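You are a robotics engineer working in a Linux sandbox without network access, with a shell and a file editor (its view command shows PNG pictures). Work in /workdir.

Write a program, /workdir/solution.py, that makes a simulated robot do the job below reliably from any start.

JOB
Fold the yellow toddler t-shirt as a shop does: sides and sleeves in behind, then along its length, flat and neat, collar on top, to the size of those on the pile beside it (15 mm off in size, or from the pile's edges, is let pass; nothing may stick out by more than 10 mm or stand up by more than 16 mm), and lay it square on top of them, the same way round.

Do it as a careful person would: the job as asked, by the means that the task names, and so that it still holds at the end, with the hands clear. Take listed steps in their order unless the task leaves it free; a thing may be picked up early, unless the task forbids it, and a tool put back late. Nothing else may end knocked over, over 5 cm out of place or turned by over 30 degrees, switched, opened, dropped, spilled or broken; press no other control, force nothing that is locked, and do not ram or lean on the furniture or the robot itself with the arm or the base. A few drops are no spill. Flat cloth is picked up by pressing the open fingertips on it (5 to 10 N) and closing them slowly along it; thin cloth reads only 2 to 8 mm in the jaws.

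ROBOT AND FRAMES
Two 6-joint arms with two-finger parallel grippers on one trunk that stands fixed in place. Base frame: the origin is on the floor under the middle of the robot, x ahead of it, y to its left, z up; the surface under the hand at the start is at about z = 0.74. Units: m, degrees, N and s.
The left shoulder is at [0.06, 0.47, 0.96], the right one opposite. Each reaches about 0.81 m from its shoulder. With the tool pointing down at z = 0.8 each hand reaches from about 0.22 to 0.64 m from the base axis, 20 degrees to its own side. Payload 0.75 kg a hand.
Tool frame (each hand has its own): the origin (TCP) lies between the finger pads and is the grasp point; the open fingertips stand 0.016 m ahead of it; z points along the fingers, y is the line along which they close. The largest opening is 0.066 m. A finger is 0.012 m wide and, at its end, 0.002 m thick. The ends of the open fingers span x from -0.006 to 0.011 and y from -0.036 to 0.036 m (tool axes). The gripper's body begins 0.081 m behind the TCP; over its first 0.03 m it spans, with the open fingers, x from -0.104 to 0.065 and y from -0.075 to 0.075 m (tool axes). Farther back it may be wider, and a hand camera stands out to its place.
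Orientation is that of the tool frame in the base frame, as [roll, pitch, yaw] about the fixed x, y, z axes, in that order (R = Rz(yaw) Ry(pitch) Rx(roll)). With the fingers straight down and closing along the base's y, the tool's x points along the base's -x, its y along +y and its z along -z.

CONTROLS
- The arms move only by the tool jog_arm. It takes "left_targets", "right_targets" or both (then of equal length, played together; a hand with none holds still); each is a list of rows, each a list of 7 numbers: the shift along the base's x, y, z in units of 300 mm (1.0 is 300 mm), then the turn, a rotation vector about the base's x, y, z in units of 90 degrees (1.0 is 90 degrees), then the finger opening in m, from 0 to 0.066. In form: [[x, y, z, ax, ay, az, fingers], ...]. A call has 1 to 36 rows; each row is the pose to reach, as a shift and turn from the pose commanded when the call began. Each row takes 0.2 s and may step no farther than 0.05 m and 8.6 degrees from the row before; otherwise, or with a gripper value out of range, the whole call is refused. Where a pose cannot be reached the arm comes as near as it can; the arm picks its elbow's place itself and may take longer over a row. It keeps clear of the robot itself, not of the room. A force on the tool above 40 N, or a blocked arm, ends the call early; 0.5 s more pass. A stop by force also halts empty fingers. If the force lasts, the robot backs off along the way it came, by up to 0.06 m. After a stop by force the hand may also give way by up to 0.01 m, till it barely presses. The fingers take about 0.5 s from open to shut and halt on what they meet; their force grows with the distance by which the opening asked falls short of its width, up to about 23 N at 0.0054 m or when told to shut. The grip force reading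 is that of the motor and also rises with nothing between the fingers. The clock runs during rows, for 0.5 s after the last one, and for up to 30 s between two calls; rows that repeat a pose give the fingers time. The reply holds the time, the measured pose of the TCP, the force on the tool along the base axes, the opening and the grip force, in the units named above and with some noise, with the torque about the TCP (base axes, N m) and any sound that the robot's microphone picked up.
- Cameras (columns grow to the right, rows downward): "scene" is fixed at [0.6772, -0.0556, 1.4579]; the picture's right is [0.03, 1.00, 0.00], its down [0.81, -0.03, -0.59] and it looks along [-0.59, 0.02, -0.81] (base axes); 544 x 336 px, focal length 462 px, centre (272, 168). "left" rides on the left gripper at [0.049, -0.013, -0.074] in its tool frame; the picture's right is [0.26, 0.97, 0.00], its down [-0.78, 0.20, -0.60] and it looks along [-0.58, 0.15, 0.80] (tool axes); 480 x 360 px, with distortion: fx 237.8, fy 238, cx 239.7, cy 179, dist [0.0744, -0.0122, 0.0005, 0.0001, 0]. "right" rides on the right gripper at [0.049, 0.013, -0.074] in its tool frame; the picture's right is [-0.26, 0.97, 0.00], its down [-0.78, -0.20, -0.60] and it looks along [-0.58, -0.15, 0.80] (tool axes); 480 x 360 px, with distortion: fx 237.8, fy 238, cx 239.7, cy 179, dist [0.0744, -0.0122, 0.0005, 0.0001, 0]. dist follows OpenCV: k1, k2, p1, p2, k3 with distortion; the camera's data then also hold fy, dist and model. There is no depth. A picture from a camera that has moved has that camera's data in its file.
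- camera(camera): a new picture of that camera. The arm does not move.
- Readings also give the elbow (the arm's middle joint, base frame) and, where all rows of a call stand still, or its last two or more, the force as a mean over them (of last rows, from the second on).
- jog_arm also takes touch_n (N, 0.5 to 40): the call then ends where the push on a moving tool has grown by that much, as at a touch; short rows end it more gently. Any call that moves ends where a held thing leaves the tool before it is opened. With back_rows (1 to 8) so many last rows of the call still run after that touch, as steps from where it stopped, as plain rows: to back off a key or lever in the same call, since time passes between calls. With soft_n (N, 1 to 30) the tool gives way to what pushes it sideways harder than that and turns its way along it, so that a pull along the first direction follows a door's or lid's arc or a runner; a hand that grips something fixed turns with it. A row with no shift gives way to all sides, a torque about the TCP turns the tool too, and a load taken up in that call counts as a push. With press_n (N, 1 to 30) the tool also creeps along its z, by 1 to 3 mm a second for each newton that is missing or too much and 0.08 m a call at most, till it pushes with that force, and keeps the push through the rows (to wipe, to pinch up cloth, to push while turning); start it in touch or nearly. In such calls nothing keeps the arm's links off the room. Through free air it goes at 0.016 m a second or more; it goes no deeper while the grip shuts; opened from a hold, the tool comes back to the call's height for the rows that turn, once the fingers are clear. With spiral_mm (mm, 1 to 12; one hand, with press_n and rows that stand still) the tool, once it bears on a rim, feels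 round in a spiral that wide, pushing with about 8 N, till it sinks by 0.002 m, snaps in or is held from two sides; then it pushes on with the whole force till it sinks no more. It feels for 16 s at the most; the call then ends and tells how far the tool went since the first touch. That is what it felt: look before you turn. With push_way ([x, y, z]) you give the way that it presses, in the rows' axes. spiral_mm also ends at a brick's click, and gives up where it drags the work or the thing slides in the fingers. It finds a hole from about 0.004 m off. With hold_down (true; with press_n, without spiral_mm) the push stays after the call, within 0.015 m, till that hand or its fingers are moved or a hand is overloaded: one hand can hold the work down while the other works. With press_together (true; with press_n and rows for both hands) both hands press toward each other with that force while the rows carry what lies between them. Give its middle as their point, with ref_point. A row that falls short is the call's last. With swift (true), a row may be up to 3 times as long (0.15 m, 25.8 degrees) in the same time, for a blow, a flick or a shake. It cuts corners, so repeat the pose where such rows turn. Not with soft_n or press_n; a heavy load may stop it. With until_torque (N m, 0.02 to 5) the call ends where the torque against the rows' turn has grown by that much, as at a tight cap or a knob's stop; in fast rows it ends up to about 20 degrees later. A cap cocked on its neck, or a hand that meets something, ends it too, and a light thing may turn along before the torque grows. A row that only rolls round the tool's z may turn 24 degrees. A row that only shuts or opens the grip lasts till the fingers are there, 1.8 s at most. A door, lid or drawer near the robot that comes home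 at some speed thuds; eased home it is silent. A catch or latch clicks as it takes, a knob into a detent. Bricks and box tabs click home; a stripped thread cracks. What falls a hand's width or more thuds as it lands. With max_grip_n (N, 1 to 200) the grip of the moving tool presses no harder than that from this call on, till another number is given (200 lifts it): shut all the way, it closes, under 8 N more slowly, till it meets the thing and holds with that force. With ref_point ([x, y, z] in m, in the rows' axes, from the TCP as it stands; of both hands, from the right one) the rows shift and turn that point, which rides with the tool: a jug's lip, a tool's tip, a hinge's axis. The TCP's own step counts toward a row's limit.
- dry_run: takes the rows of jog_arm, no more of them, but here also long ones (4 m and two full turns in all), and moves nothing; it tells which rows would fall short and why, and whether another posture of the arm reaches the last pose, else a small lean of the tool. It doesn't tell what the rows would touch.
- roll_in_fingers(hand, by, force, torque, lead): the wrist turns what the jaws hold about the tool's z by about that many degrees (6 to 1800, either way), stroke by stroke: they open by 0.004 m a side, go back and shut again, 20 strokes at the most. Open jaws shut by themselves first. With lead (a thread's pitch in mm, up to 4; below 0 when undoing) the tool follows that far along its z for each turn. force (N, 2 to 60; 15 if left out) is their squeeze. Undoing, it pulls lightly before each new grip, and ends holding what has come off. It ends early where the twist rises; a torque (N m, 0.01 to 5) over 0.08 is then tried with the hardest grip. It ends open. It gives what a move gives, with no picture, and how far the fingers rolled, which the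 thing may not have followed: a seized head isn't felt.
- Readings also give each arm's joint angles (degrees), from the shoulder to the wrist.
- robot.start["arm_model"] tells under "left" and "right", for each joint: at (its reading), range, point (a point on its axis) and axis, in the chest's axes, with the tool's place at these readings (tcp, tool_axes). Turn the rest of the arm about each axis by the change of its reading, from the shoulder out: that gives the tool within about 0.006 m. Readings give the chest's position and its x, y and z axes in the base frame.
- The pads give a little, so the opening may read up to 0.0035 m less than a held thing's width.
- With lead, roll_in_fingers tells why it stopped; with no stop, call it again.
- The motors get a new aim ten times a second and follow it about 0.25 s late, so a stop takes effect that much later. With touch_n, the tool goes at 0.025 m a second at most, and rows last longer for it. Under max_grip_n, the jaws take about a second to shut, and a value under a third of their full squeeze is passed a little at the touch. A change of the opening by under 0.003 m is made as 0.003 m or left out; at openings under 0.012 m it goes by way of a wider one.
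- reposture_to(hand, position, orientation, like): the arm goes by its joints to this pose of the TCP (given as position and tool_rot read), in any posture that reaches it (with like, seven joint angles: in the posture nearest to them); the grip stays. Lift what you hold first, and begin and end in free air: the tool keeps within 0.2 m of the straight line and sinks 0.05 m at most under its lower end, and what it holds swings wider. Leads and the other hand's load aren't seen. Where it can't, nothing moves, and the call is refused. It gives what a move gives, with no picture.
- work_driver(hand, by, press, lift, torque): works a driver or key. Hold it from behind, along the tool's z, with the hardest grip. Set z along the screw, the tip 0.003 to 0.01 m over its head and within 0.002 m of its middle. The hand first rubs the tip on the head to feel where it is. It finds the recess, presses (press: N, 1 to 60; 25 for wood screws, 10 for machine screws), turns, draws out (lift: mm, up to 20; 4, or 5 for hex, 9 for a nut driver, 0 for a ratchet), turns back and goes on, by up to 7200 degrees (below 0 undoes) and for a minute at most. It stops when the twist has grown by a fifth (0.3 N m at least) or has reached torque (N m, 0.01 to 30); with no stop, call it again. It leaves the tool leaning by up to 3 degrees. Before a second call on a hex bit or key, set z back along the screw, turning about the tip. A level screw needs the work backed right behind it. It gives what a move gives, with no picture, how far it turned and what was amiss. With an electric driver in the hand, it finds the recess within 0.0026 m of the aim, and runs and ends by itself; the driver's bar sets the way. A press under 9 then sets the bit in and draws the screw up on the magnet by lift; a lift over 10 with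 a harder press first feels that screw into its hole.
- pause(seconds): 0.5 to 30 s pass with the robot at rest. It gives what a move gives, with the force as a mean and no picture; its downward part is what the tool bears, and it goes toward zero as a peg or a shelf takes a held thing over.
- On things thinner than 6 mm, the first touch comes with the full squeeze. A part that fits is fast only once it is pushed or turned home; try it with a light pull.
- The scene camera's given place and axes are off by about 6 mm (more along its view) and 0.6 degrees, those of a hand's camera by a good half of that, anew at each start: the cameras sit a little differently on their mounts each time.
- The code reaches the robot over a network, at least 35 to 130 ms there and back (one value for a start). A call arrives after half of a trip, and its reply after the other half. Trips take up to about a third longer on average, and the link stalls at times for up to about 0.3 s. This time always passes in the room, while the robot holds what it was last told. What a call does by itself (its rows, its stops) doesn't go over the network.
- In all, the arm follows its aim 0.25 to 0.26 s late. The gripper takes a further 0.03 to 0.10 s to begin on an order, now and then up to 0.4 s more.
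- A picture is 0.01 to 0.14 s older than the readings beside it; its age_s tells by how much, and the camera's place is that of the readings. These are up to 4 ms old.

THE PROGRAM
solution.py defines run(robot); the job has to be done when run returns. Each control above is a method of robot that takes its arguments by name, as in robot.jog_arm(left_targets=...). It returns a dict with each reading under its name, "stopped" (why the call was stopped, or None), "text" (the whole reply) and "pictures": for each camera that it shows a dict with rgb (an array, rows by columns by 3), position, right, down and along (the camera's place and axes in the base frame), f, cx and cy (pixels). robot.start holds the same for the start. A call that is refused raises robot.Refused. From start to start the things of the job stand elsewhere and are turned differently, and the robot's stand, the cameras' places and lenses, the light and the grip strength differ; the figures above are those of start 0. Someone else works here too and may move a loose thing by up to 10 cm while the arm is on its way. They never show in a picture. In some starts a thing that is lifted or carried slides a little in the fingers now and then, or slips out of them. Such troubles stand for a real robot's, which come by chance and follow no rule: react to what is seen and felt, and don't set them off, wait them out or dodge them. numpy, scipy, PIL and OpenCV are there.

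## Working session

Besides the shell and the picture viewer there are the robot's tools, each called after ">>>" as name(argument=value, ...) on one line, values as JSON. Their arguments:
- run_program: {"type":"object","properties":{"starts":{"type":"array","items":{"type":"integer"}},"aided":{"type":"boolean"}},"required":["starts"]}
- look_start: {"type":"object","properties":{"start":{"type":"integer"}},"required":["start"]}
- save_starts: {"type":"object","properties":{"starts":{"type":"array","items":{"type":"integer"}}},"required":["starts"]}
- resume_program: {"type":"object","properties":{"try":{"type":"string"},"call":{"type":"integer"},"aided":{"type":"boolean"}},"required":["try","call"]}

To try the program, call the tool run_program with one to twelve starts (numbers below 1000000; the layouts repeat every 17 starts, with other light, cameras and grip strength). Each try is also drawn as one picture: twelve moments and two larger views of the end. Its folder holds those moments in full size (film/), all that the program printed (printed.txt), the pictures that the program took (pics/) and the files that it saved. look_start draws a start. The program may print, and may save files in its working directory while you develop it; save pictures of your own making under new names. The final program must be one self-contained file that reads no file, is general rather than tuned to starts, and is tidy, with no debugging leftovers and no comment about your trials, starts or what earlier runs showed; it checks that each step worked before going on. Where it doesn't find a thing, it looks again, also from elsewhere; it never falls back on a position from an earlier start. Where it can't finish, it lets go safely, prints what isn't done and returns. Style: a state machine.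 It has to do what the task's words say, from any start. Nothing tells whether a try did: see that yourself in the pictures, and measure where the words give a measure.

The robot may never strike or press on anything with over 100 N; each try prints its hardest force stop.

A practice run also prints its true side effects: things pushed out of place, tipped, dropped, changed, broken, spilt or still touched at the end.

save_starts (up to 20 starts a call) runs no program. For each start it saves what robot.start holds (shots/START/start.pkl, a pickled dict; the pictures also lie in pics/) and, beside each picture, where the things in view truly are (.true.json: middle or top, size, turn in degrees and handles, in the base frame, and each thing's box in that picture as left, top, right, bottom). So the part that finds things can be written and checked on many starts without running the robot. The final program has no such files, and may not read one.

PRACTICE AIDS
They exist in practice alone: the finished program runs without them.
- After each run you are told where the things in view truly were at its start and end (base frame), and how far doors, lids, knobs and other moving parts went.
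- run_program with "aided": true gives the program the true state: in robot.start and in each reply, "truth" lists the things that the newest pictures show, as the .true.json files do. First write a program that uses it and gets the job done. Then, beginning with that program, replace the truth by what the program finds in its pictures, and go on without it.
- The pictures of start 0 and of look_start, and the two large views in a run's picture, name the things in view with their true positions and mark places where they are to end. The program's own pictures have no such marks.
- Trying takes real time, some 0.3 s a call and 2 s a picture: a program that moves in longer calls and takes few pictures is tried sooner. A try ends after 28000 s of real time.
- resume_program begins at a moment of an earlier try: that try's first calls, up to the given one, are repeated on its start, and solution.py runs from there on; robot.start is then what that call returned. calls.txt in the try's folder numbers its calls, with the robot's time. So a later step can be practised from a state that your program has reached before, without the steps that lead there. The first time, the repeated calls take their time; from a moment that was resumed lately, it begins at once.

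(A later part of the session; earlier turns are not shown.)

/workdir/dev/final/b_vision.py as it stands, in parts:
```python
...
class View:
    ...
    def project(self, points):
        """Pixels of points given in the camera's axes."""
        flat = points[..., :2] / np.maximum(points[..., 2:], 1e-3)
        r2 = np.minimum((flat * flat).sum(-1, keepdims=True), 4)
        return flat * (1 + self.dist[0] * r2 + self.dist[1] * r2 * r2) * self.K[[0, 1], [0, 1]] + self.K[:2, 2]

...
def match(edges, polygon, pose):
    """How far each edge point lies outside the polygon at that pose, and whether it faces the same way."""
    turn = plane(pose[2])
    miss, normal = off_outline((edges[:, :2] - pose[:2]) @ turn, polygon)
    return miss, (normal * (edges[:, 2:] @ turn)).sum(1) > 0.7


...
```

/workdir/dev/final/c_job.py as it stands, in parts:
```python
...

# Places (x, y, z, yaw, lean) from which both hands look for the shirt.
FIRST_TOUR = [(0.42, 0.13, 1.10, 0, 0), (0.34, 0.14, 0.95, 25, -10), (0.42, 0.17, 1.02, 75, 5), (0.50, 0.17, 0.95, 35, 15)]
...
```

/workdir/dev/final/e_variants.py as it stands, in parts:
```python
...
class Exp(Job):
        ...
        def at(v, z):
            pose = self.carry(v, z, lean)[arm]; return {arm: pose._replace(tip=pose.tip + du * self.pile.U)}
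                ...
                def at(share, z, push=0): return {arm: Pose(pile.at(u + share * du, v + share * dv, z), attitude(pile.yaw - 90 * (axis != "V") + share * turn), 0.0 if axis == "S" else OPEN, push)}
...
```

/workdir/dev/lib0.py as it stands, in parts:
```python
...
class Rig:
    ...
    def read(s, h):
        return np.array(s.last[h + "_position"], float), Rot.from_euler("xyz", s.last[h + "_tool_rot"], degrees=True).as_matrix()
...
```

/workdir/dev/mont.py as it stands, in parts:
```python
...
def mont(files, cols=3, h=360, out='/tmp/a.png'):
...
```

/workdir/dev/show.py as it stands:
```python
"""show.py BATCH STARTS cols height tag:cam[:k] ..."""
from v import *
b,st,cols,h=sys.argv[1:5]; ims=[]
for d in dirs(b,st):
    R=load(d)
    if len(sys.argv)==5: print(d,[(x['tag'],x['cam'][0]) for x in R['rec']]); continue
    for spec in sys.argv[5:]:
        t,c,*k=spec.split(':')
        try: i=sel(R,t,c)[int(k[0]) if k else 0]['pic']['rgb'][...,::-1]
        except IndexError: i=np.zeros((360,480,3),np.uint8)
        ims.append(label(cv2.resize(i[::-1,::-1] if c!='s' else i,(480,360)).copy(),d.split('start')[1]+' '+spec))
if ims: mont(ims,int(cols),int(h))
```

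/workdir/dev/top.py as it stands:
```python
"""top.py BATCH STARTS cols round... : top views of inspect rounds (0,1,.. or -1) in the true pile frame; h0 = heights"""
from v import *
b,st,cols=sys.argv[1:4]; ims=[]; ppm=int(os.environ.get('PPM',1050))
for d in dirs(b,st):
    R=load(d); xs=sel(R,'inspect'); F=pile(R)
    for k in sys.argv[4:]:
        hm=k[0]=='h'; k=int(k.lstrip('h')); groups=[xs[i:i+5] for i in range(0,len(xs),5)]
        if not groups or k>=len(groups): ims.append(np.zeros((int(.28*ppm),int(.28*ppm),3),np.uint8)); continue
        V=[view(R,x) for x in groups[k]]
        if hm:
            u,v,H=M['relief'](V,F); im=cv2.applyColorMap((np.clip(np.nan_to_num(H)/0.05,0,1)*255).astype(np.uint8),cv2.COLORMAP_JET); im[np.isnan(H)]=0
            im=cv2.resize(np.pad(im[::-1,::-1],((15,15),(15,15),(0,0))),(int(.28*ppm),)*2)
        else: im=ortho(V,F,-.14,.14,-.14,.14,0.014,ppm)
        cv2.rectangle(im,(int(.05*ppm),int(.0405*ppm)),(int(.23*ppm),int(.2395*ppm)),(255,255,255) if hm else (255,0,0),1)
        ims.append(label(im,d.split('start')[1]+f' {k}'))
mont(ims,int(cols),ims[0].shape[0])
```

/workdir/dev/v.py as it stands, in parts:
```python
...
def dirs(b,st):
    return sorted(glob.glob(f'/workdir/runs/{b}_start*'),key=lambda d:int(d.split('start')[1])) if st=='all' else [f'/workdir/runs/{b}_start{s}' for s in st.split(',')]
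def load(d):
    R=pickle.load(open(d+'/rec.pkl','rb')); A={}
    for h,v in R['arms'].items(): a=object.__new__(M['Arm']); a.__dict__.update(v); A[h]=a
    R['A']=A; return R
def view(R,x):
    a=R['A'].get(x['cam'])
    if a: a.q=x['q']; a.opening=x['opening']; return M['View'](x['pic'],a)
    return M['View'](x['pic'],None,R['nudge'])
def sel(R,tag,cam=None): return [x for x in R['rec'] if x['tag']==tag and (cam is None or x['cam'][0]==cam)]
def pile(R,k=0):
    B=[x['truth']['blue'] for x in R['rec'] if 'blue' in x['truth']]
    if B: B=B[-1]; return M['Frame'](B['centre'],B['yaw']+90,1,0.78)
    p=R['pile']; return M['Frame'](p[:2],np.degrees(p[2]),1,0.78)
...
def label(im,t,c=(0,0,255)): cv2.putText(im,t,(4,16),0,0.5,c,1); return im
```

View /tmp/a.png

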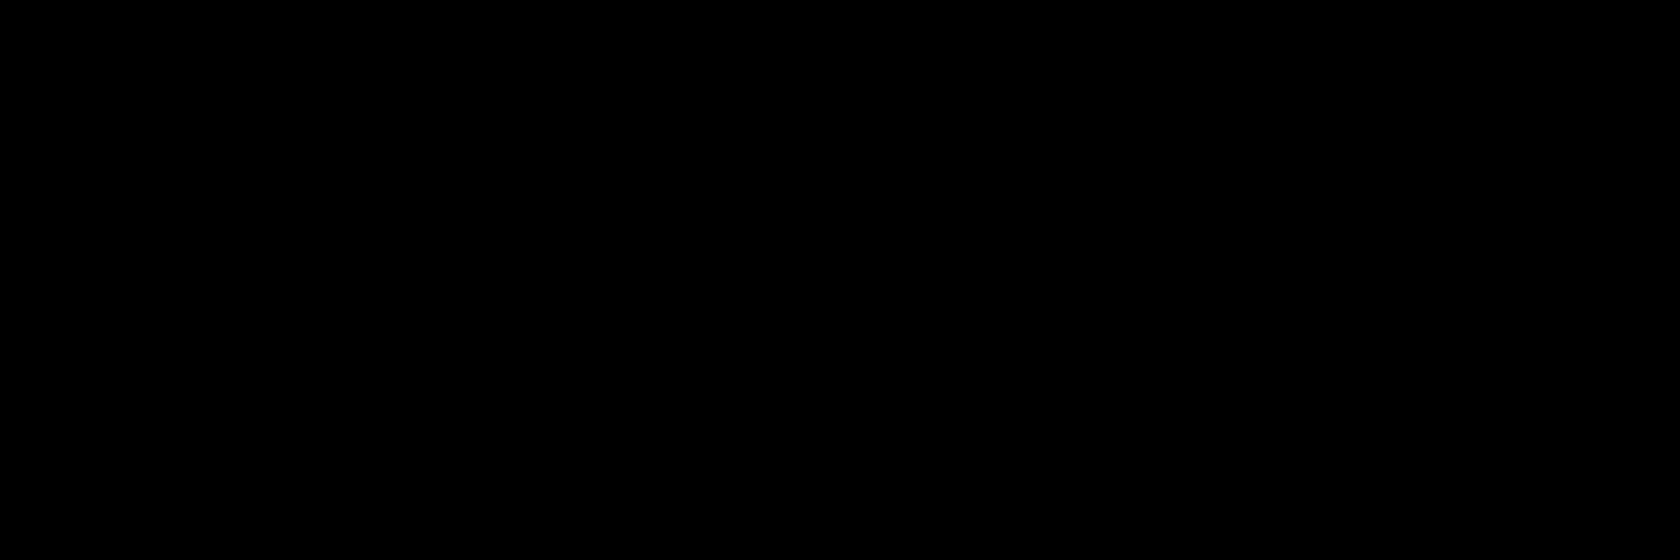

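```bash
cd /workdir/dev; python3 show.py 018 1632 1 1 | cut -c1-2500; sed -i "s/xs=sel(R,'inspect');/xs=[x for x in R['rec'] if x['tag'].endswith('inspect')];/" top.py; PPM=1000 python3 top.py 018 all 6 1
```

```text
/workdir/runs/018_start1632 [('survey.find_shirt', 'l'), ('survey.find_shirt', 'r'), ('survey.find_shirt', 'l'), ('survey.find_shirt', 'r'), ('survey.find_shirt', 'l'), ('survey.find_shirt', 'r'), ('survey.find_shirt', 'l'), ('survey.find_shirt', 'r'), ('measure_pile.find_pile', 'r'), ('measure_pile', 'r'), ('measure_pile', 'r'), ('measure_pile', 'r'), ('locate.find_shirt', 'l'), ('locate.find_shirt', 'r'), ('locate.find_shirt', 'l'), ('locate.find_shirt', 'r'), ('fold_hem.aim', 'l'), ('fold_sleeve.aim', 'l'), ('check_side', 'l'), ('check_side', 'l'), ('check_side', 'r'), ('fold_hem.aim', 'r'), ('fold_sleeve.aim', 'r'), ('check_side', 'r'), ('check_side', 'r'), ('check_side', 'l'), ('fold_length', 'l'), ('fold_length', 'r'), ('fold_length.aim', 'l'), ('fold_length.aim', 'r'), ('fold_length', 'l'), ('fold_length', 'r'), ('check_pack', 'l'), ('check_pack', 'r'), ('check_pack', 'l'), ('check_pack', 'r'), ('seek_pile.seek_pile.find_pile', 'r'), ('check_slide', 'r'), ('check_slide', 'r'), ('check_slide', 'r'), ('check_slide', 'r'), ('check_slide', 'r'), ('check_slide', 'r'), ('check_slide', 'r'), ('check_slide', 'r'), ('take_pack.aim', 'r'), ('take_pack', 's'), ('turn_over', 'l'), ('turn_over', 'l'), ('turn_over', 'r'), ('turn_over', 'l'), ('turn_over', 'l'), ('inspect.inspect', 'r'), ('inspect.inspect', 'r'), ('inspect.inspect', 'r'), ('inspect.inspect', 'r'), ('inspect.inspect', 'r'), ('inspect.inspect', 'r'), ('inspect.inspect', 'r'), ('inspect.inspect', 'r'), ('inspect.inspect', 'r'), ('inspect.inspect', 'r'), ('tests', 'r'), ('tests', 'r'), ('tests', 'r'),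 ('tests', 'r'), ('tests', 'r'), ('tests', 'r'), ('tests', 'r'), ('tests.inspect', 'r'), ('tests.inspect', 'r'), ('tests.inspect', 'r'), ('tests.inspect', 'r'), ('tests.inspect', 'r')]
```

View /tmp/a.png

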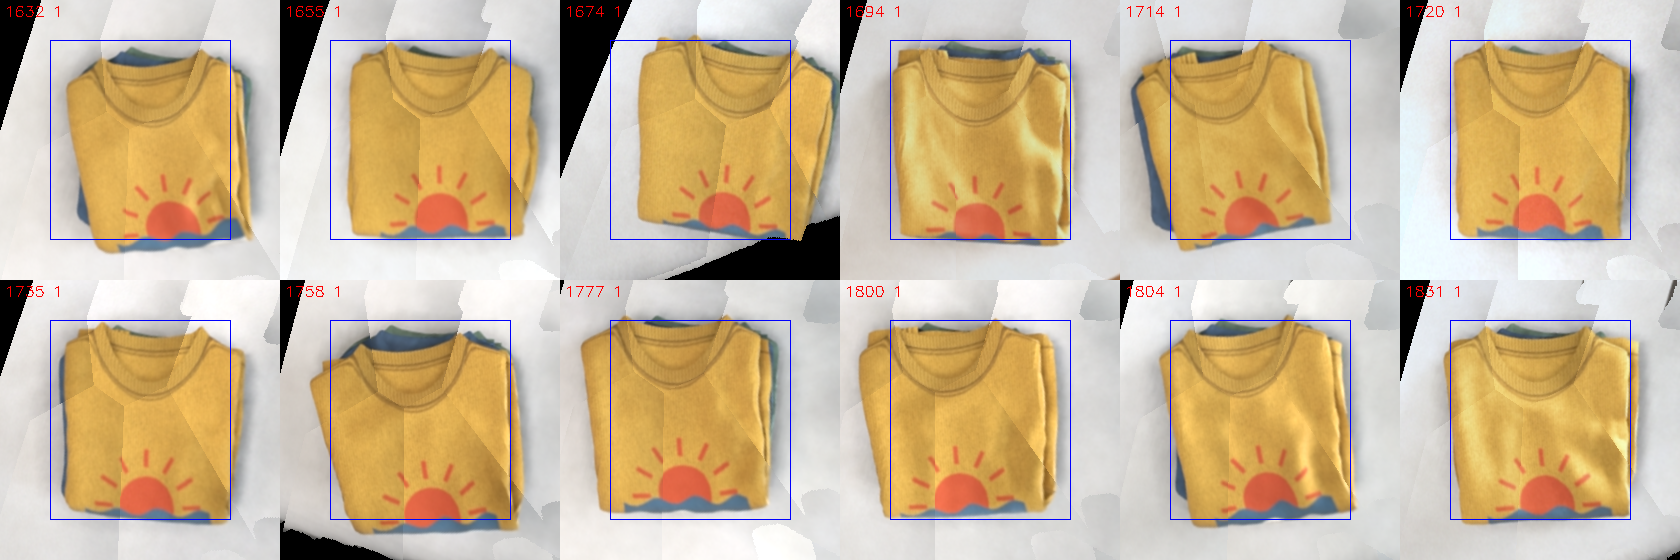

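```bash
cd /workdir/dev; cat > tests18.py <<'E'
import re,glob,ast,numpy as np
rows=[]
for d in sorted(glob.glob('/workdir/runs/018_start*'),key=lambda d:int(d.split('start')[1])):
    prev=None
    for l in open(d+'/log.txt'):
        if not l.startswith('    T '): continue
        m=re.match(r"    T (.*?) top (\d+) c (\[.*?\]) neck (\[.*?\]) hem (\[\[.*?\]\]) box (\[\[.*?\]\]) pile \[(.*?)\] (.*)",l)
        tag=m[1]; c=np.array(eval(m[3])); n=np.array(eval(m[4])); h=np.array(eval(m[5])); b=np.array(eval(m[6]))
        if prev and tag.startswith("('drag"):
            t=eval(tag[:tag.index(')')+1]); F=re.search(r"F (\S+) (\S+) z (\d+) moved (.*)",tag)
            c0,n0,h0,b0=prev
            rows.append((t[5:],float(F[1]),f"{d[-4:]} {t[3]} f{t[4]:2d} F {F[1]:>5} {F[2]:>5} z{F[3]:>2} mv {F[4]:9s} dc {(c-c0)[:2]} neck {(n-n0)[:2]} hem {(h-h0)[0]} {(h-h0)[1]} foldend {(b-b0)[:2,:2].mean(0)}"))
        prev=(c,n,h,b)
last=None
for k,f,s in sorted(rows):
    if k!=last: print(k); last=k
    print('  ',s)
E
python3 tests18.py; grep -n -A1 "tests\]\|tests.steer\|tests.hover" /workdir/runs/018_start1804/log.txt | grep -v "^--" | cut -c1-200 | head -60
```

```text
(-0.015, 0, 0)
   1800 U f 3 F   9.1   1.3 z 9 mv [-14, 1]  dc [-4  0] neck [-9 -1] hem [ 0 -1] [0 0] foldend [-2.5  0. ]
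   1694 V f 3 F   9.9  -0.1 z12 mv [-13, -1] dc [-2  0] neck [-5  0] hem [0 0] [0 0] foldend [-0.5  1. ]
   1735 S f 3 F  10.8   0.5 z11 mv [-14, 0]  dc [-1  0] neck [-1  0] hem [0 0] [0 0] foldend [0. 0.]
   1632 S f 3 F  12.6   1.5 z11 mv [-13, 1]  dc [-1 -1] neck [-4  0] hem [0 0] [-1 -1] foldend [-1.  -0.5]
   1655 S f 7 F  13.5   3.3 z10 mv [-14, -1] dc [-3  0] neck [-4 -2] hem [0 0] [-3  2] foldend [-1.5  0.5]
   1714 U f 7 F  17.2   2.9 z11 mv [-13, -2] dc [-3  0] neck [-7  0] hem [-2  1] [-1  0] foldend [-4.   0.5]
   1758 S f 7 F  17.4   0.4 z10 mv [-13, 0]  dc [-1  0] neck [-4  0] hem [0 0] [0 0] foldend [-1.  -0.5]
   1720 U f12 F  18.7   4.0 z 8 mv [-12, 1]  dc [-5  1] neck [-10  -3] hem [-3 -1] [-5  4] foldend [-6.5 -2.5]
   1777 U f12 F  22.3   6.3 z10 mv [-14, -1] dc [-3 -2] neck [-9 -7] hem [-1 -1] [-2  0] foldend [-2.  -0.5]
   1831 V f12 F  25.4   3.9 z 9 mv [-13, 0]  dc [-4 -1] neck [-8  0] hem [0 0] [-1  0] foldend [-4.  -1.5]
   1804 V f 7 F  26.8   2.7 z12 mv [-15, -1] dc [-4 -1] neck [-6 -2] hem [0 0] [-2 -1] foldend [-4. -1.]
   1674 V f12 F  29.7   3.1 z10 mv [-13, 1]  dc [-5  0] neck [-5 -3] hem [ 0 -1] [-5 -3] foldend [-4.5  3. ]
(0, -0.015, 0)
   1800 V f 3 F   7.6   4.0 z 9 mv [2, -15]  dc [ 1 -6] neck [  2 -13] hem [ 1 -5] [ 0 -8] foldend [ 0.5 -2. ]
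   1735 U f 3 F   9.4   3.9 z11 mv [1, -14]  dc [ 1 -3] neck [ 1 -7] hem [0 0] [ 1 -4] foldend [ 0.  -1.5]
   1694 U f 3 F  10.2   1.5 z11 mv [-2, -13] dc [ 1 -2] neck [-1 -6] hem [ 0 -1] [-1 -4] foldend [ 0. -2.]
   1632 V f 3 F  13.1   7.3 z11 mv [0, -15]  dc [ 0 -3] neck [ 1 -6] hem [0 0] [ 1 -1] foldend [-0.5 -1.5]
   1714 V f 7 F  13.1   6.1 z12 mv [1, -17]  dc [ 0 -2] neck [ -2 -11] hem [0 0] [ 0 -1] foldend [0. 0.]
   1655 V f 7 F  17.2   5.6 z11 mv [-1, -15] dc [ 1 -5] neck [ -1 -10] hem [ 1 -5] [ 2 -7] foldend [-2.5  1. ]
   1804 U f 7 F  17.9   4.0 z11 mv [0, -14]  dc [ 0 -3] neck [ -2 -13] hem [ 1 -2] [ 1 -6] foldend [-1.5 -2. ]
   1720 V f12 F  20.2  11.4 z 7 mv [5, -15]  dc [ 0 -3] neck [ 0 -8] hem [-1 -1] [-1  0] foldend [-0.5 -0.5]
   1831 U f12 F  20.6   8.1 z 7 mv [0, -13]  dc [ 0 -4] neck [-2 -5] hem [ 1 -1] [ 0 -2] foldend [-0.5 -1. ]
   1758 U f 7 F  21.2   9.9 z 8 mv [-1, -15] dc [-1 -2] neck [  0 -10] hem [ 1 -1] [ 0 -2] foldend [-1.  -1.5]
   1777 V f12 F  22.4   8.4 z11 mv [0, -13]  dc [ 1 -3] neck [  0 -11] hem [ 1 -1] [-1 -2] foldend [ 0. -1.]
   1674 U f12 F  29.0   2.3 z 9 mv [0, -14]  dc [ 0 -4] neck [ -1 -11] hem [ 1 -2] [ 2 -9] foldend [-0.5 -1. ]
(0, 0, -10)
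   1720 V f 3 F   9.1   7.9 z 9 mv [-2, 0]   dc [0 0] neck [1 0] hem [0 0] [ 1 -1] foldend [-1.   0.5]
   1831 V f 3 F   9.7   6.5 z 8 mv [0, -1]   dc [0 0] neck [-1 -4] hem [ 1 -1] [0 0] foldend [0. 1.]
   1777 V f 3 F  13.2   9.2 z11 mv [0, 0]    dc [0 0] neck [1 0] hem [0 0] [0 0] foldend [-1.  1.]
   1800 V f 7 F  13.6  12.5 z 7 mv [1, 0]    dc [1 1] neck [ 0 -1] hem [0 0] [0 0] foldend [-0.5  2. ]
   1674 V f 3 F  13.8   8.8 z 9 mv [-1, -1]  dc [-1 -1] neck [-3 -4] hem [0 0] [0 0] foldend [-0.5  1. ]
   1735 V f 7 F  16.5  14.4 z10 mv [0, -1]   dc [ 0 -1] neck [-2 -3] hem [0 0] [ 0 -1] foldend [0.5 0.5]
   1694 V f 7 F  17.3  11.3 z10 mv [-1, -1]  dc [-1 -2] neck [-2 -4] hem [0 0] [0 0] foldend [ 0.5 -0.5]
   1714 V f12 F  19.0  23.1 z10 mv [2, 3]    dc [0 0] neck [ 2 -5] hem [ 3 -2] [ 0 -1] foldend [-0.5  2.5]
   1632 V f 7 F  20.9  12.2 z10 mv [-2, -1]  dc [0 0] neck [ 0 -1] hem [0 0] [ 2 -1] foldend [-1.  0.]
   1655 V f12 F  21.3  20.5 z 8 mv [-1, 2]   dc [1 1] neck [-1 -2] hem [0 0] [1 0] foldend [0. 1.]
   1758 V f12 F  24.5  20.1 z 8 mv [-1, 0]   dc [0 0] neck [ 0 -3] hem [1 0] [1 0] foldend [0.5 0.5]
   1804 V f12 F  26.7  25.0 z11 mv [0, 0]    dc [ 0 -1] neck [-1 -5] hem [0 1] [1 0] foldend [0.  0.5]
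(0, 0.015, 0)
   1655 V f 3 F   7.4   4.0 z10 mv [2, 14]   dc [0 6] neck [1 5] hem [2 4] [0 3] foldend [0.5 7.5]
   1714 V f 3 F   8.2   3.6 z12 mv [0, 18]   dc [0 2] neck [0 7] hem [ 1 -1] [ 1 -1] foldend [ 2.  -0.5]
   1720 V f 7 F  13.4   3.8 z 9 mv [0, 17]   dc [-1  2] neck [-3  3] hem [1 1] [-1  1] foldend [0.5 1.5]
   1804 U f 3 F  14.7   7.7 z11 mv [3, 14]   dc [ 3 10] neck [3 8] hem [4 7] [2 8] foldend [ 2. 11.]
   1831 U f 7 F  15.6  13.7 z 8 mv [3, 15]   dc [1 6] neck [5 9] hem [2 5] [1 4] foldend [1. 8.]
   1758 U f 3 F  17.8   7.7 z10 mv [1, 15]   dc [1 8] neck [3 9] hem [2 6] [1 6] foldend [0.5 7. ]
   1800 V f12 F  17.8  10.3 z 7 mv [2, 15]   dc [ 2 10] neck [0 9] hem [4 7] [1 6] foldend [ 1.  11.5]
   1777 V f 7 F  19.3   8.6 z10 mv [3, 15]   dc [1 8] neck [2 9] hem [2 5] [1 3] foldend [0.  6.5]
   1735 U f12 F  20.9  11.1 z10 mv [2, 17]   dc [ 2 13] neck [ 2 12] hem [ 3 11] [ 2 12] foldend [ 1. 12.]
   1694 U f12 F  21.1  15.1 z 9 mv [7, 13]   dc [4 9] neck [7 7] hem [6 6] [5 6] foldend [ 4.5 10. ]
   1674 U f 7 F  24.4  15.6 z 9 mv [4, 14]   dc [2 9] neck [3 8] hem [0 5] [2 6] foldend [1.5 9. ]
   1632 V f12 F  28.2  16.3 z11 mv [0, 16]   dc [ 1 10] neck [ 1 10] hem [1 9] [1 8] foldend [ 2.5 11. ]
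(0.015, 0, 0)
   1720 U f 3 F   7.4   3.3 z 9 mv [15, -1]  dc [6 0] neck [9 0] hem [ 4 -1] [3 0] foldend [8.  2.5]
   1800 U f 7 F  10.7   7.1 z 8 mv [17, -1]  dc [4 0] neck [6 0] hem [1 0] [2 1] foldend [ 4.5 -1. ]
   1777 U f 3 F  11.6   4.6 z11 mv [16, 2]   dc [1 0] neck [2 1] hem [0 0] [0 0] foldend [0.5 0. ]
   1694 V f 7 F  14.2  11.9 z10 mv [18, 2]   dc [10  0] neck [10  0] hem [10 -1] [ 8 -2] foldend [7.  1.5]
   1831 V f 3 F  16.9   9.2 z 9 mv [16, 2]   dc [11  3] neck [11  2] hem [8 3] [10  2] foldend [10.5  0. ]
   1735 V f 7 F  19.6  15.7 z10 mv [16, -2]  dc [10 -1] neck [10 -1] hem [11 -1] [10 -2] foldend [ 9.  -1.5]
   1674 V f 3 F  20.1   7.2 z 9 mv [16, 1]   dc [10  1] neck [9 1] hem [10  0] [8 1] foldend [9.  1.5]
   1632 U f 7 F  20.6  13.1 z10 mv [15, 0]   dc [5 0] neck [ 7 -4] hem [ 5 -1] [4 0] foldend [ 1.5 -1. ]
   1655 U f12 F  20.7  16.9 z 9 mv [16, 4]   dc [10  2] neck [11  2] hem [9 3] [8 1] foldend [10. -1.]
   1714 U f12 F  21.4  18.8 z10 mv [16, 2]   dc [9 1] neck [10  2] hem [7 0] [5 1] foldend [8.  3.5]
   1758 V f12 F  31.7  25.4 z 8 mv [17, 0]   dc [15 -1] neck [15  1] hem [14  2] [14 -3] foldend [14.   1.5]
   1804 V f12 F  35.5  27.5 z10 mv [18, 2]   dc [15  1] neck [15  4] hem [15  2] [15  1] foldend [15.5  1.5]
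267:[151 tests.hover] t=215.6 
268-    r tip=[0.4254, -0.5068, 0.8312] err=[-1.8, 0.6, -3.8] rerr=[0.1, 0.3, 0.3] F=[0.7, 0.3, 1.8] o=0.0656 g=0.1 q=[-6, 15, 114, -1, 52, 103]
269:[152 tests] t=217.2 
270-    r tip=[0.4261, -0.5077, 0.7899] err=[-1.1, -0.3, 2.9] rerr=[-0.1, 0.3, -0.3] F=[-2.2, 0.2, 17.9] o=0.0656 g=0.2 q=[-6, 21, 116, -2, 45, 104]
271:[153 tests] t=218.8 
272-    r tip=[0.4231, -0.5143, 0.7907] err=[0.7, 7.3, 3.7] rerr=[0.1, 0.4, 0.4] F=[3.9, 3.1, 5.6] o=0.0656 g=0.0 q=[-7, 20, 116, -1, 45, 102]
273:[154 tests.steer] t=219.8 
274-    r tip=[0.4215, -0.5213, 0.7907] err=[-0.9, 0.4, 3.7] rerr=[0.2, 0.7, 0.3] F=[2.5, 3.6, 4.0] o=0.0656 g=0.3 q=[-8, 20, 116, -1, 46, 101]
275:[155 tests] t=221.0 
276-    r tip=[0.4255, -0.5229, 0.8409] err=[3.1, -1.3, 0.9] rerr=[-0.1, -0.3, 0.1] F=[-1.1, 0.0, -2.4] o=0.0656 g=0.0 q=[-8, 14, 114, -2, 54, 101]
278:[157 tests.hover] t=224.4 
279-    r tip=[0.391, -0.4947, 0.8384] err=[1.6, -0.2, 3.4] rerr=[-0.3, -0.3, 0.2] F=[2.9, -0.5, -0.8] o=0.0656 g=0.1 q=[-4, 9, 122, -2, 50, 15]
280:[158 tests] t=226.0 
281-    r tip=[0.3874, -0.4937, 0.7902] err=[-2.0, 0.8, 3.2] rerr=[0.0, 0.1, 0.1] F=[-5.0, -0.3, 35.5] o=0.066 g=0.7 q=[-4, 15, 125, -2, 41, 15]
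282:[159 tests] t=227.6 
283-    r tip=[0.3922, -0.494, 0.7903] err=[-11.4, 5.3, 3.3] rerr=[0.3, 1.9, 0.7] F=[-17.5, 3.1, 29.8] o=0.0655 g=0.1 q=[-4, 17, 123, -1, 44, 14]
284:[160 tests.steer] t=228.6 
285-    r tip=[0.4049, -0.4969, 0.7905] err=[1.3, 2.4, 3.5] rerr=[0.3, 1.9, 0.5] F=[-15.5, 4.4, 28.9] o=0.0656 g=0.0 q=[-4, 18, 120, -1, 45, 14]
286:[161 tests.steer] t=229.6 
287-    r tip=[0.4051, -0.4972, 0.7905] err=[1.5, 2.1, 3.5] rerr=[0.5, 1.8, 0.2] F=[-13.5, 4.5, 27.5] o=0.0656 g=0.1 q=[-4, 18, 120, -1, 45, 14]
288:[162 tests] t=230.8 
289-    r tip=[0.4044, -0.4989, 0.8383] err=[0.8, 0.4, -1.7] rerr=[-0.0, 0.1, 0.3] F=[-1.0, -0.7, -1.4] o=0.0656 g=0.1 q=[-4, 11, 119, -2, 52, 14]
291:[164 tests.hover] t=234.2 
292-    r tip=[0.3895, -0.4954, 0.8335] err=[0.0, -0.9, -1.5] rerr=[0.1, -0.1, -0.5] F=[2.8, -1.3, -0.5] o=0.0656 g=0.0 q=[-4, 9, 123, -1, 49, 105]
293:[165 tests] t=235.8 
294-    r tip=[0.3877, -0.4938, 0.7902] err=[-1.7, 0.7, 3.2] rerr=[-0.0, 0.3, -0.3] F=[-2.4, 0.2, 14.7] o=0.0655 g=0.0 q=[-4, 15, 125, -1, 42, 106]
295:[166 tests] t=237.4 
296-    r tip=[0.3924, -0.487, 0.7915] err=[-1.9, -6.8, 4.5] rerr=[-0.1, 0.5, -0.7] F=[-5.4, -3.1, 6.6] o=0.0656 g=0.1 q=[-3, 16, 124, -2, 42, 107]
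297:[167 tests.steer] t=238.4 
298-    r tip=[0.3954, -0.4815, 0.7911] err=[1.1, -1.2, 4.1] rerr=[-0.3, 0.4, -0.3] F=[-4.1, -4.5, 7.7] o=0.0656 g=0.0 q=[-2, 16, 123, -2, 42, 108]
299:[168 tests] t=239.6 
300-    r tip=[0.3951, -0.4803, 0.8402] err=[0.8, -0.0, 0.2] rerr=[-0.0, 0.2, 0.2] F=[0.7, 0.8, -1.8] o=0.0656 g=0.0 q=[-2, 9, 121, -2, 51, 108]
302:[170 tests.hover] t=243.0 
303-    r tip=[0.3893, -0.4933, 0.8354] err=[-0.1, 1.1, 0.4] rerr=[-0.0, -0.1, 0.6] F=[2.0, 0.6, -0.7] o=0.0656 g=0.0 q=[-4, 9, 123, -1, 50, 15]
304:[171 tests] t=244.6 
305-    r tip=[0.3896, -0.4945, 0.7904] err=[0.1, -0.0, 3.4] rerr=[-0.1, 0.2, 0.5] F=[-5.3, 1.8, 26.8] o=0.066 g=1.2 q=[-4, 16, 124, -2, 42, 15]
306:[172 tests] t=246.2 
307-    r tip=[0.3781, -0.4923, 0.7922] err=[2.8, -2.8, 5.2] rerr=[-0.1, -0.6, -0.5] F=[4.5, -1.8, 3.6] o=0.0656 g=0.2 q=[-4, 13, 128, -2, 40, 16]
308:[173 tests.steer] t=247.2 
309-    r tip=[0.3753, -0.4907, 0.7922] err=[0.1, -1.1, 5.2] rerr=[0.0, -0.4, -0.5] F=[5.3, -0.8, 2.7] o=0.0656 g=0.1 q=[-4, 13, 128, -1, 40, 16]
310:[174 tests] t=248.4 
311-    r tip=[0.3771, -0.4909, 0.8403] err=[1.9, -1.3, 0.3] rerr=[0.0, 0.2, -0.6] F=[0.2, -0.1, -1.0] o=0.0656 g=0.0 q=[-4, 6, 125, -2, 50, 16]
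313:[176 tests.hover] t=249.6 
314-    r tip=[0.3897, -0.493, 0.8346] err=[0.3, 1.5, -0.4] rerr=[0.0, 0.6, 0.0] F=[-2.8, 1.0, -0.1] o=0.0656 g=0.0 q=[-4, 9, 122, -2, 50, 15]
315:[177 tests] t=251.2 
316-    r tip=[0.3869, -0.4949, 0.7904] err=[-2.5, -0.5, 3.4] rerr=[0.1, 0.0, -0.1] F=[-3.4, 0.4, 26.7] o=0.0656 g=0.2 q=[-4, 15, 125, -1, 41, 15]
317:[178 tests] t=253.0 
318-    r tip=[0.3852, -0.4947, 0.7905] err=[-4.2, -0.3, 3.5] rerr=[0.1, 0.4, 0.6] F=[-3.6, 1.1, 20.2] o=0.0656 g=0.1 q=[-4, 15, 125, -1, 42, 24]
319:[179 tests.steer] t=254.0 
320-    r tip=[0.385, -0.4946, 0.7904] err=[-4.5, -0.2, 3.4] rerr=[0.2, 0.6, -0.2] F=[-6.8, 1.6, 23.8] o=0.0656 g=0.0 q=[-4, 15, 125, -1, 42, 25]
321:[180 tests.steer] t=255.1 
322-    r tip=[0.3864, -0.495, 0.7906] err=[-3.0, -0.5, 3.6] rerr=[0.2, 1.3, -0.2] F=[-10.7, 1.6, 25.0] o=0.0655 g=0.1 q=[-4, 16, 124, -1, 43, 25]
323:[181 tests] t=256.3 
324-    r tip=[0.3899, -0.4969, 0.8404] err=[0.5, -2.4, 0.4] rerr=[0.0, -0.6, -0.4] F=[-0.3, 0.5, -1.6] o=0.0656 g=0.1 q=[-4, 8, 123, -1, 50, 25]
327:[183 tests.hover] t=259.4 
328-    r tip=[0.4263, -0.4032, 0.8292] err=[-0.7, -2.9, -0.8] rerr=[-0.1, -0.0, -0.7] F=[-2.3, -0.8, 0.8] o=0.0656 g=0.0 q=[11, 16, 113, -2, 52, 121]
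329:[184 tests] t=262.1 
330-    r tip=[0.4156, -0.4316, 0.786] err=[0.7, 3.7, 2.0] rerr=[0.0, -0.5, 0.7] F=[3.1, 1.5, -2.2] o=0.0656 g=0.0 q=[6, 19, 119, -1, 42, 115]
331:[185 tests.steer] t=263.1 
332-    r tip=[0.4157, -0.4351, 0.786] err=[0.7, 0.2, 2.0] rerr=[0.3, -0.4, 0.1] F=[2.2, 1.5, -0.8] o=0.0656 g=0.1 q=[6, 19, 119, -1, 43, 114]
```

```bash
cd /workdir/dev; python3 - <<'E'
s=open('v.py').read()
s=s.replace("def pile(R,k=0):\n    B=[x['truth']['blue'] for x in R['rec'] if 'blue' in x['truth']]","def pile(R,xs=None):\n    B=[x['truth']['blue'] for x in (xs or R['rec']) if 'blue' in x['truth']]")
open('v.py','w').write(s)
s=open('top.py').read()
s=s.replace("V=[view(R,x) for x in groups[k]]","V=[view(R,x) for x in groups[k]]; F=pile(R,groups[k])")
open('top.py','w').write(s)
E
cat > held.py <<'E'
from v import *
b,st=sys.argv[1:3]; ims=[]
for d in dirs(b,st):
    R=load(d); xs=sel(R,'turn_over','l'); F=pile(R,xs)
    for x in [xs[0],xs[1],xs[2],xs[-2],xs[-1]]:
        V=view(R,x); p=V.project((F.at(0,0.04,0.03)-V.c)@V.rot); 
        up=V.project((F.at(0,0.04,0.13)-V.c)@V.rot)-p; ang=np.degrees(np.arctan2(up[0],-up[1]))
        A=cv2.getRotationMatrix2D((float(p[0]),float(p[1])),ang,1.5); A[:,2]+=np.array([165,150])-p
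        ims.append(label(cv2.warpAffine(x['pic']['rgb'][...,::-1].copy(),A,(330,280),flags=cv2.INTER_CUBIC),d[-4:]))
mont(ims,5,280)
E
python3 held.py 018 1758,1720,1804,1714
```

```text
(no output)
```

View /tmp/a.png

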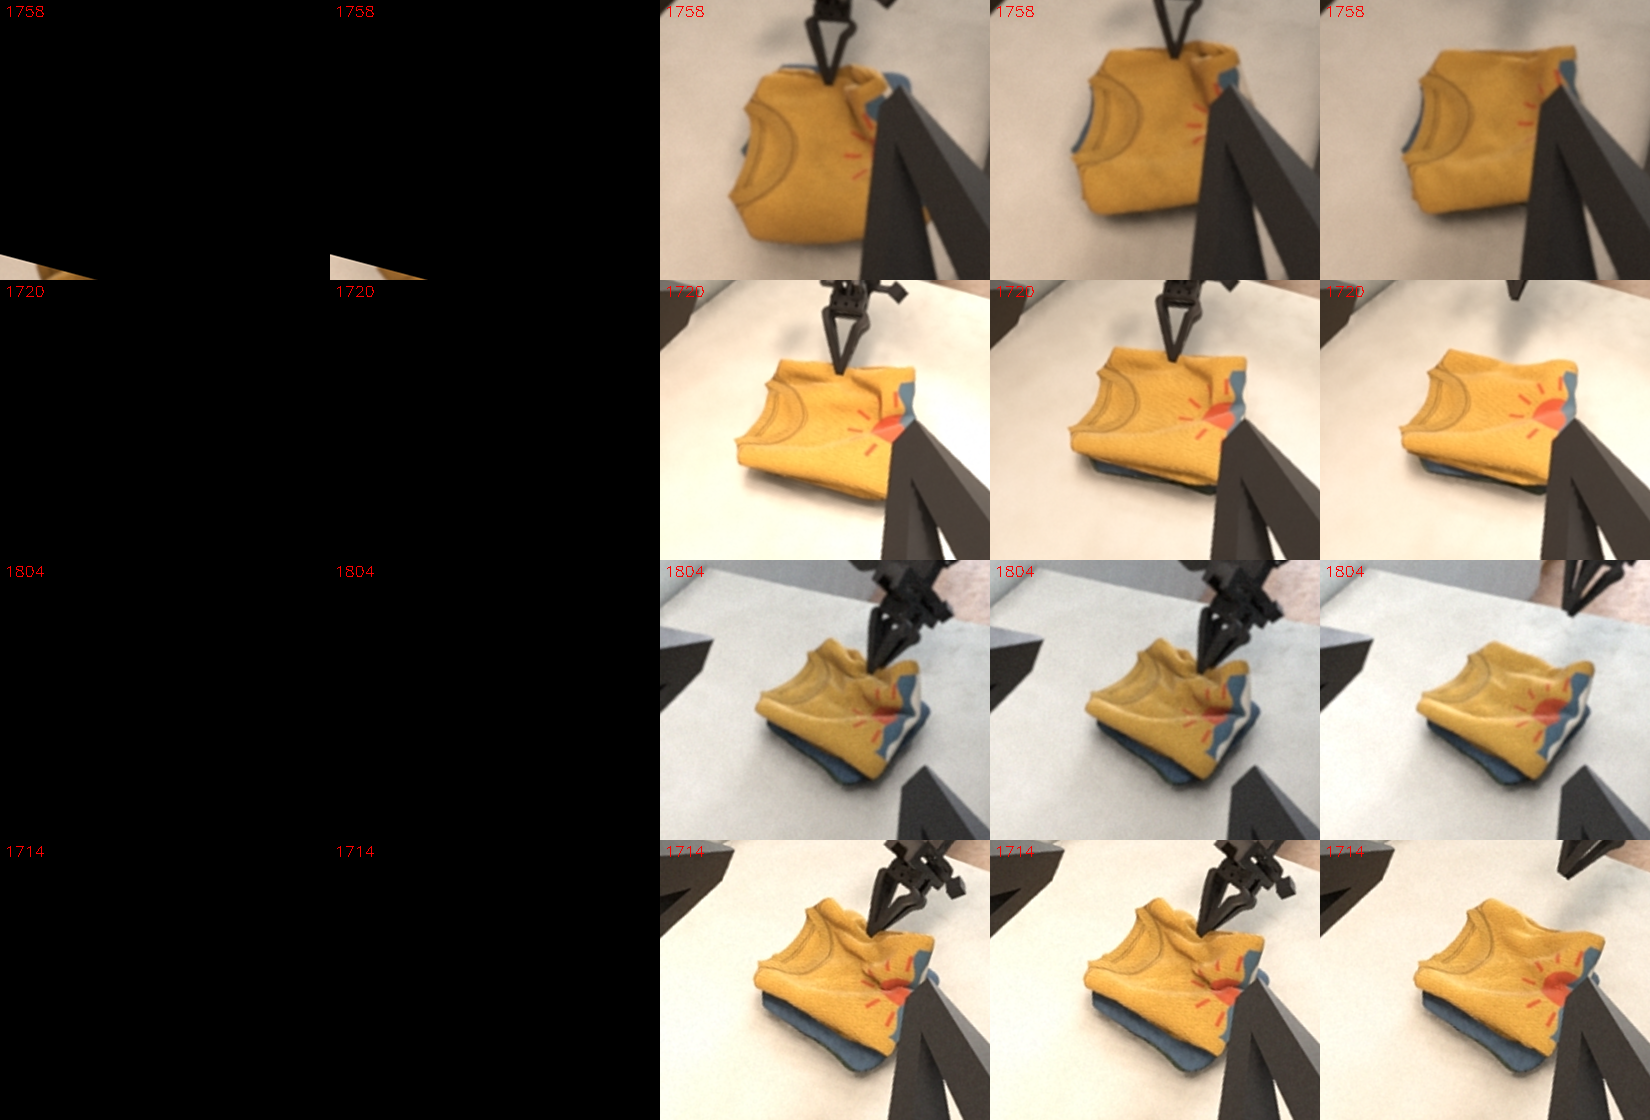

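```bash
cd /workdir/runs; for d in $(ls -d 018_start* | sort -t t -k3 -n); do echo "== $d"; grep -A1 "RESULT seen" $d/log.txt | grep -v "^--" | sed -n 3,4p | sed 's/ own .*mine/ mine/; s/the shirt//g' | cut -c1-200; grep "PILE near" $d/log.txt | tail -n 1 | cut -c1-70; done
```

```text
== 018_start1632
    RESULT seen neck [81, 13] 6 0.032 sides [[76, 95], [89, 79]] fold [105, 70] level 24 bump 9 [' is not square on the pile']
    TRUE top 36 c [-18, -4, 12] box [[59, 93, 8], [-102, 59, 9], [-87, -93, 24], [75, -79, 2]] neck [79, 10, 8] mine [-5, -1]
    PILE near size [190, 172] 420 err [-5, -1] -0.0 true [ 0.438 -0.46
== 018_start1655
    RESULT seen neck [90, 6] 0 0.033 sides [[93, 95], [89, 89]] fold [93, 87] level 22 bump 10 []
    TRUE top 32 c [-10, 1, 12] box [[-93, 86, 7], [-82, -85, 5], [77, -82, 10], [88, 82, 8]] neck [86, 5, 4] mine [0, 4]
    PILE near size [190, 171] 418 err [0, 3] -0.0 true [ 0.516 -0.366]
== 018_start1674
    RESULT seen neck [87, 13] -3 0.028 sides [[100, 112], [76, 82]] fold [90, 99] level 19 bump 45 [' is not square on the pile', ' is not flat']
    TRUE top 31 c [-8, 11, 11] box [[-91, 94, 3], [-94, -74, 14], [78, -71, 7], [92, 97, 4]] neck [86, 11, 12] mine [-3, 0]
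    PILE near size [189, 171] 391 err [-3, 0] -0.4 true [ 0.298 -0.39 
== 018_start1694
    RESULT seen neck [78, 6] -3 0.029 sides [[86, 92], [87, 88]] fold [97, 104] level 22 bump 9 []
    TRUE top 31 c [-17, -1, 11] box [[-91, 80, 23], [-97, -87, 14], [78, -82, 8], [90, 83, 0]] neck [76, 4, 8] mine [1, -4]
    PILE near size [190, 172] 424 err [1, -4] -0.2 true [ 0.48  -0.498
== 018_start1714
    RESULT seen neck [82, 2] 3 0.030 sides [[66, 80], [97, 94]] fold [99, 84] level 24 bump 6 [' is not square on the pile']
    TRUE top 30 c [-12, -14, 12] box [[83, 73, 8], [-104, 54, 12], [-88, -98, 19], [68, -95, 12]] neck [81, -1, 13] mine [2, -2]
    PILE near size [190, 172] 410 err [2, -2] -0.2 true [ 0.518 -0.357
== 018_start1720
    RESULT seen neck [90, 10] 6 0.032 sides [[88, 91], [78, 81]] fold [89, 94] level 21 bump 44 [' is not flat']
    TRUE top 31 c [-8, 3, 12] box [[80, 90, 17], [-95, 79, 8], [-92, -78, 15], [76, -86, 9]] neck [88, 5, 7] mine [-2, -5]
    PILE near size [189, 170] 415 err [-2, -5] -1.0 true [ 0.5   -0.38
== 018_start1735
    RESULT seen neck [89, -2] 0 0.034 sides [[77, 84], [90, 96]] fold [88, 87] level 22 bump 16 [' is not flat']
    TRUE top 31 c [-8, -10, 11] box [[95, 67, 1], [-87, 70, 5], [-94, -87, 13], [77, -98, 5]] neck [87, -6, 10] mine [-4, -2]
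    PILE near size [190, 172] 420 err [-4, -2] -0.8 true [ 0.45  -0.41
== 018_start1758
    RESULT seen neck [74, 14] 6 0.035 sides [[90, 102], [96, 90]] fold [108, 93] level 21 bump 9 [' is not square on the pile']
    TRUE top 31 c [-22, 0, 11] box [[63, 101, 0], [-110, 71, 0], [-105, -90, 22], [69, -87, 5]] neck [71, 11, 8] mine [0, -1]
    PILE near size [190, 171] 420 err [0, -1] -0.1 true [ 0.337 -0.364
== 018_start1777
    RESULT seen neck [89, 15] 0 0.032 sides [[95, 105], [79, 80]] fold [92, 94] level 22 bump 12 [' is not square on the pile']
    TRUE top 32 c [-12, 9, 11] box [[-97, 89, 7], [-88, -81, 8], [74, -79, 10], [69, 108, 9]] neck [86, 13, 7] mine [7, 3]
    PILE near size [191, 172] 417 err [7, 3] 0.1 true [ 0.484 -0.399] 
== 018_start1800
    RESULT seen neck [87, 16] 3 0.034 sides [[88, 102], [91, 93]] fold [94, 93] level 19 bump 8 [' is not square on the pile']
    TRUE top 31 c [-9, 1, 11] box [[89, 89, -4], [-94, 80, 14], [-94, -80, 13], [80, -90, 2]] neck [84, 11, 8] mine [-1, -1]
    PILE near size [190, 172] 423 err [-1, -1] -0.4 true [ 0.518 -0.36
== 018_start1804
    RESULT seen neck [84, 14] 6 0.029 sides [[74, 92], [96, 87]] fold [106, 79] level 24 bump 11 [' is not square on the pile']
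    TRUE top 31 c [-16, -8, 11] box [[-109, 62, 2], [-89, -96, 25], [71, -91, 2], [61, 94, 8]] neck [82, 11, 7] mine [3, 5]
    PILE near size [191, 172] 415 err [3, 5] 0.1 true [ 0.399 -0.503] 
== 018_start1831
    RESULT seen neck [85, 7] 0 0.034 sides [[88, 97], [90, 94]] fold [103, 88] level 21 bump 12 []
    TRUE top 31 c [-13, -1, 11] box [[-99, 78, 17], [-91, -87, 15], [80, -98, 4], [78, 93, 0]] neck [83, 5, 8] mine [-1, -3]
    PILE near size [190, 172] 446 err [-1, -3] -0.5 true [ 0.379 -0.39
```

```bash
cd /workdir/dev; PPM=1000 python3 top.py 018 1632,1694,1720,1735,1758,1804,1831,1777,1800 6 1 2
```

```text
(no output)
```

View /tmp/a.png

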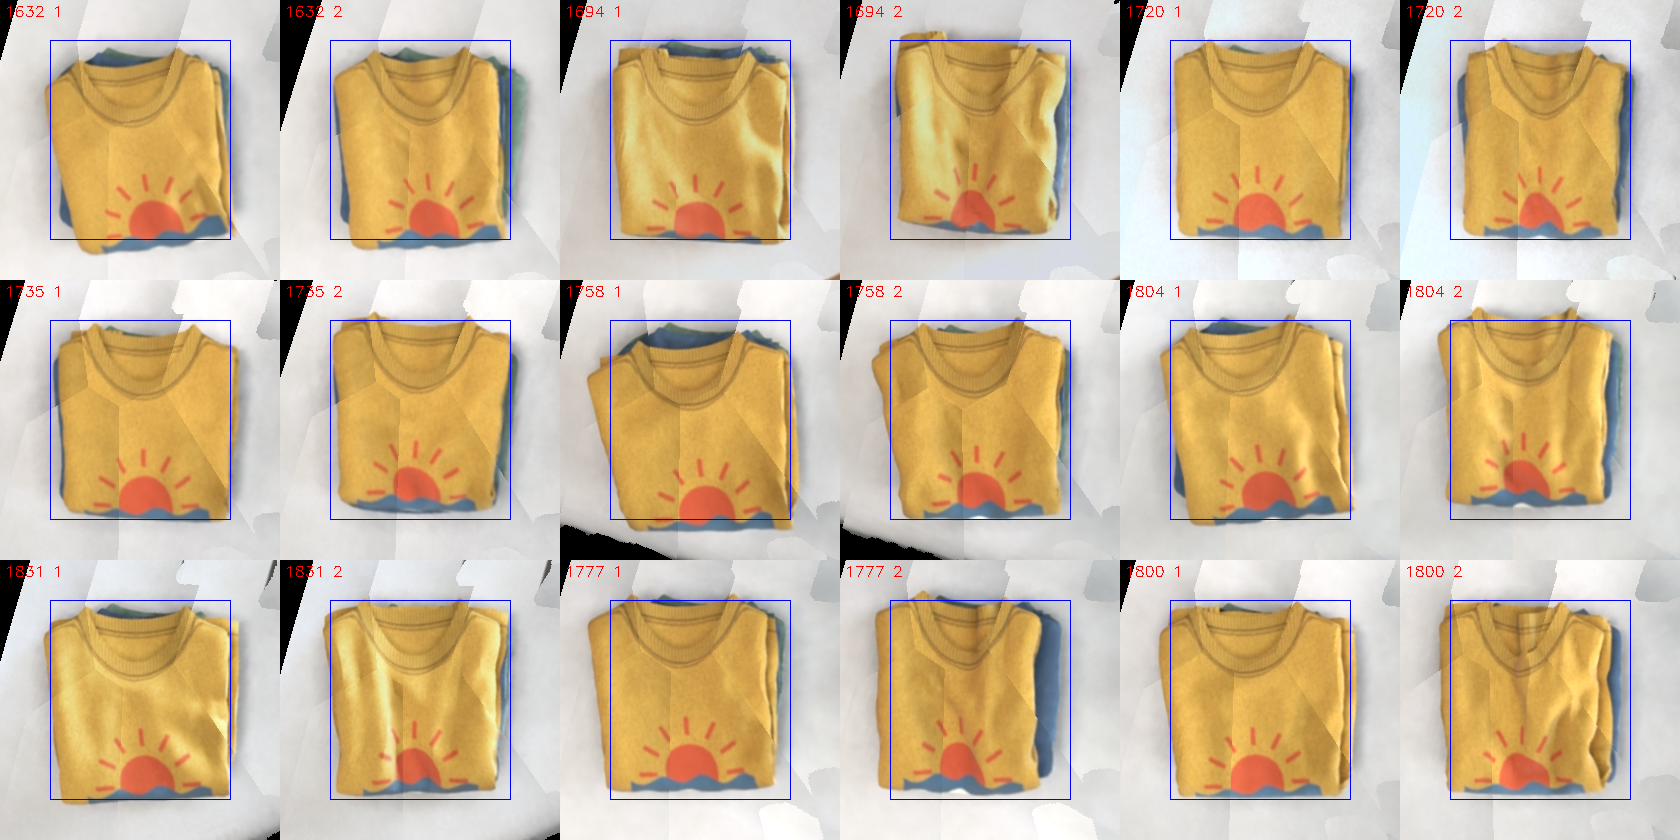

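```bash
cd /workdir/dev; PPM=1000 python3 top.py 018 all 6 h0 h1
```

```text
(no output)
```

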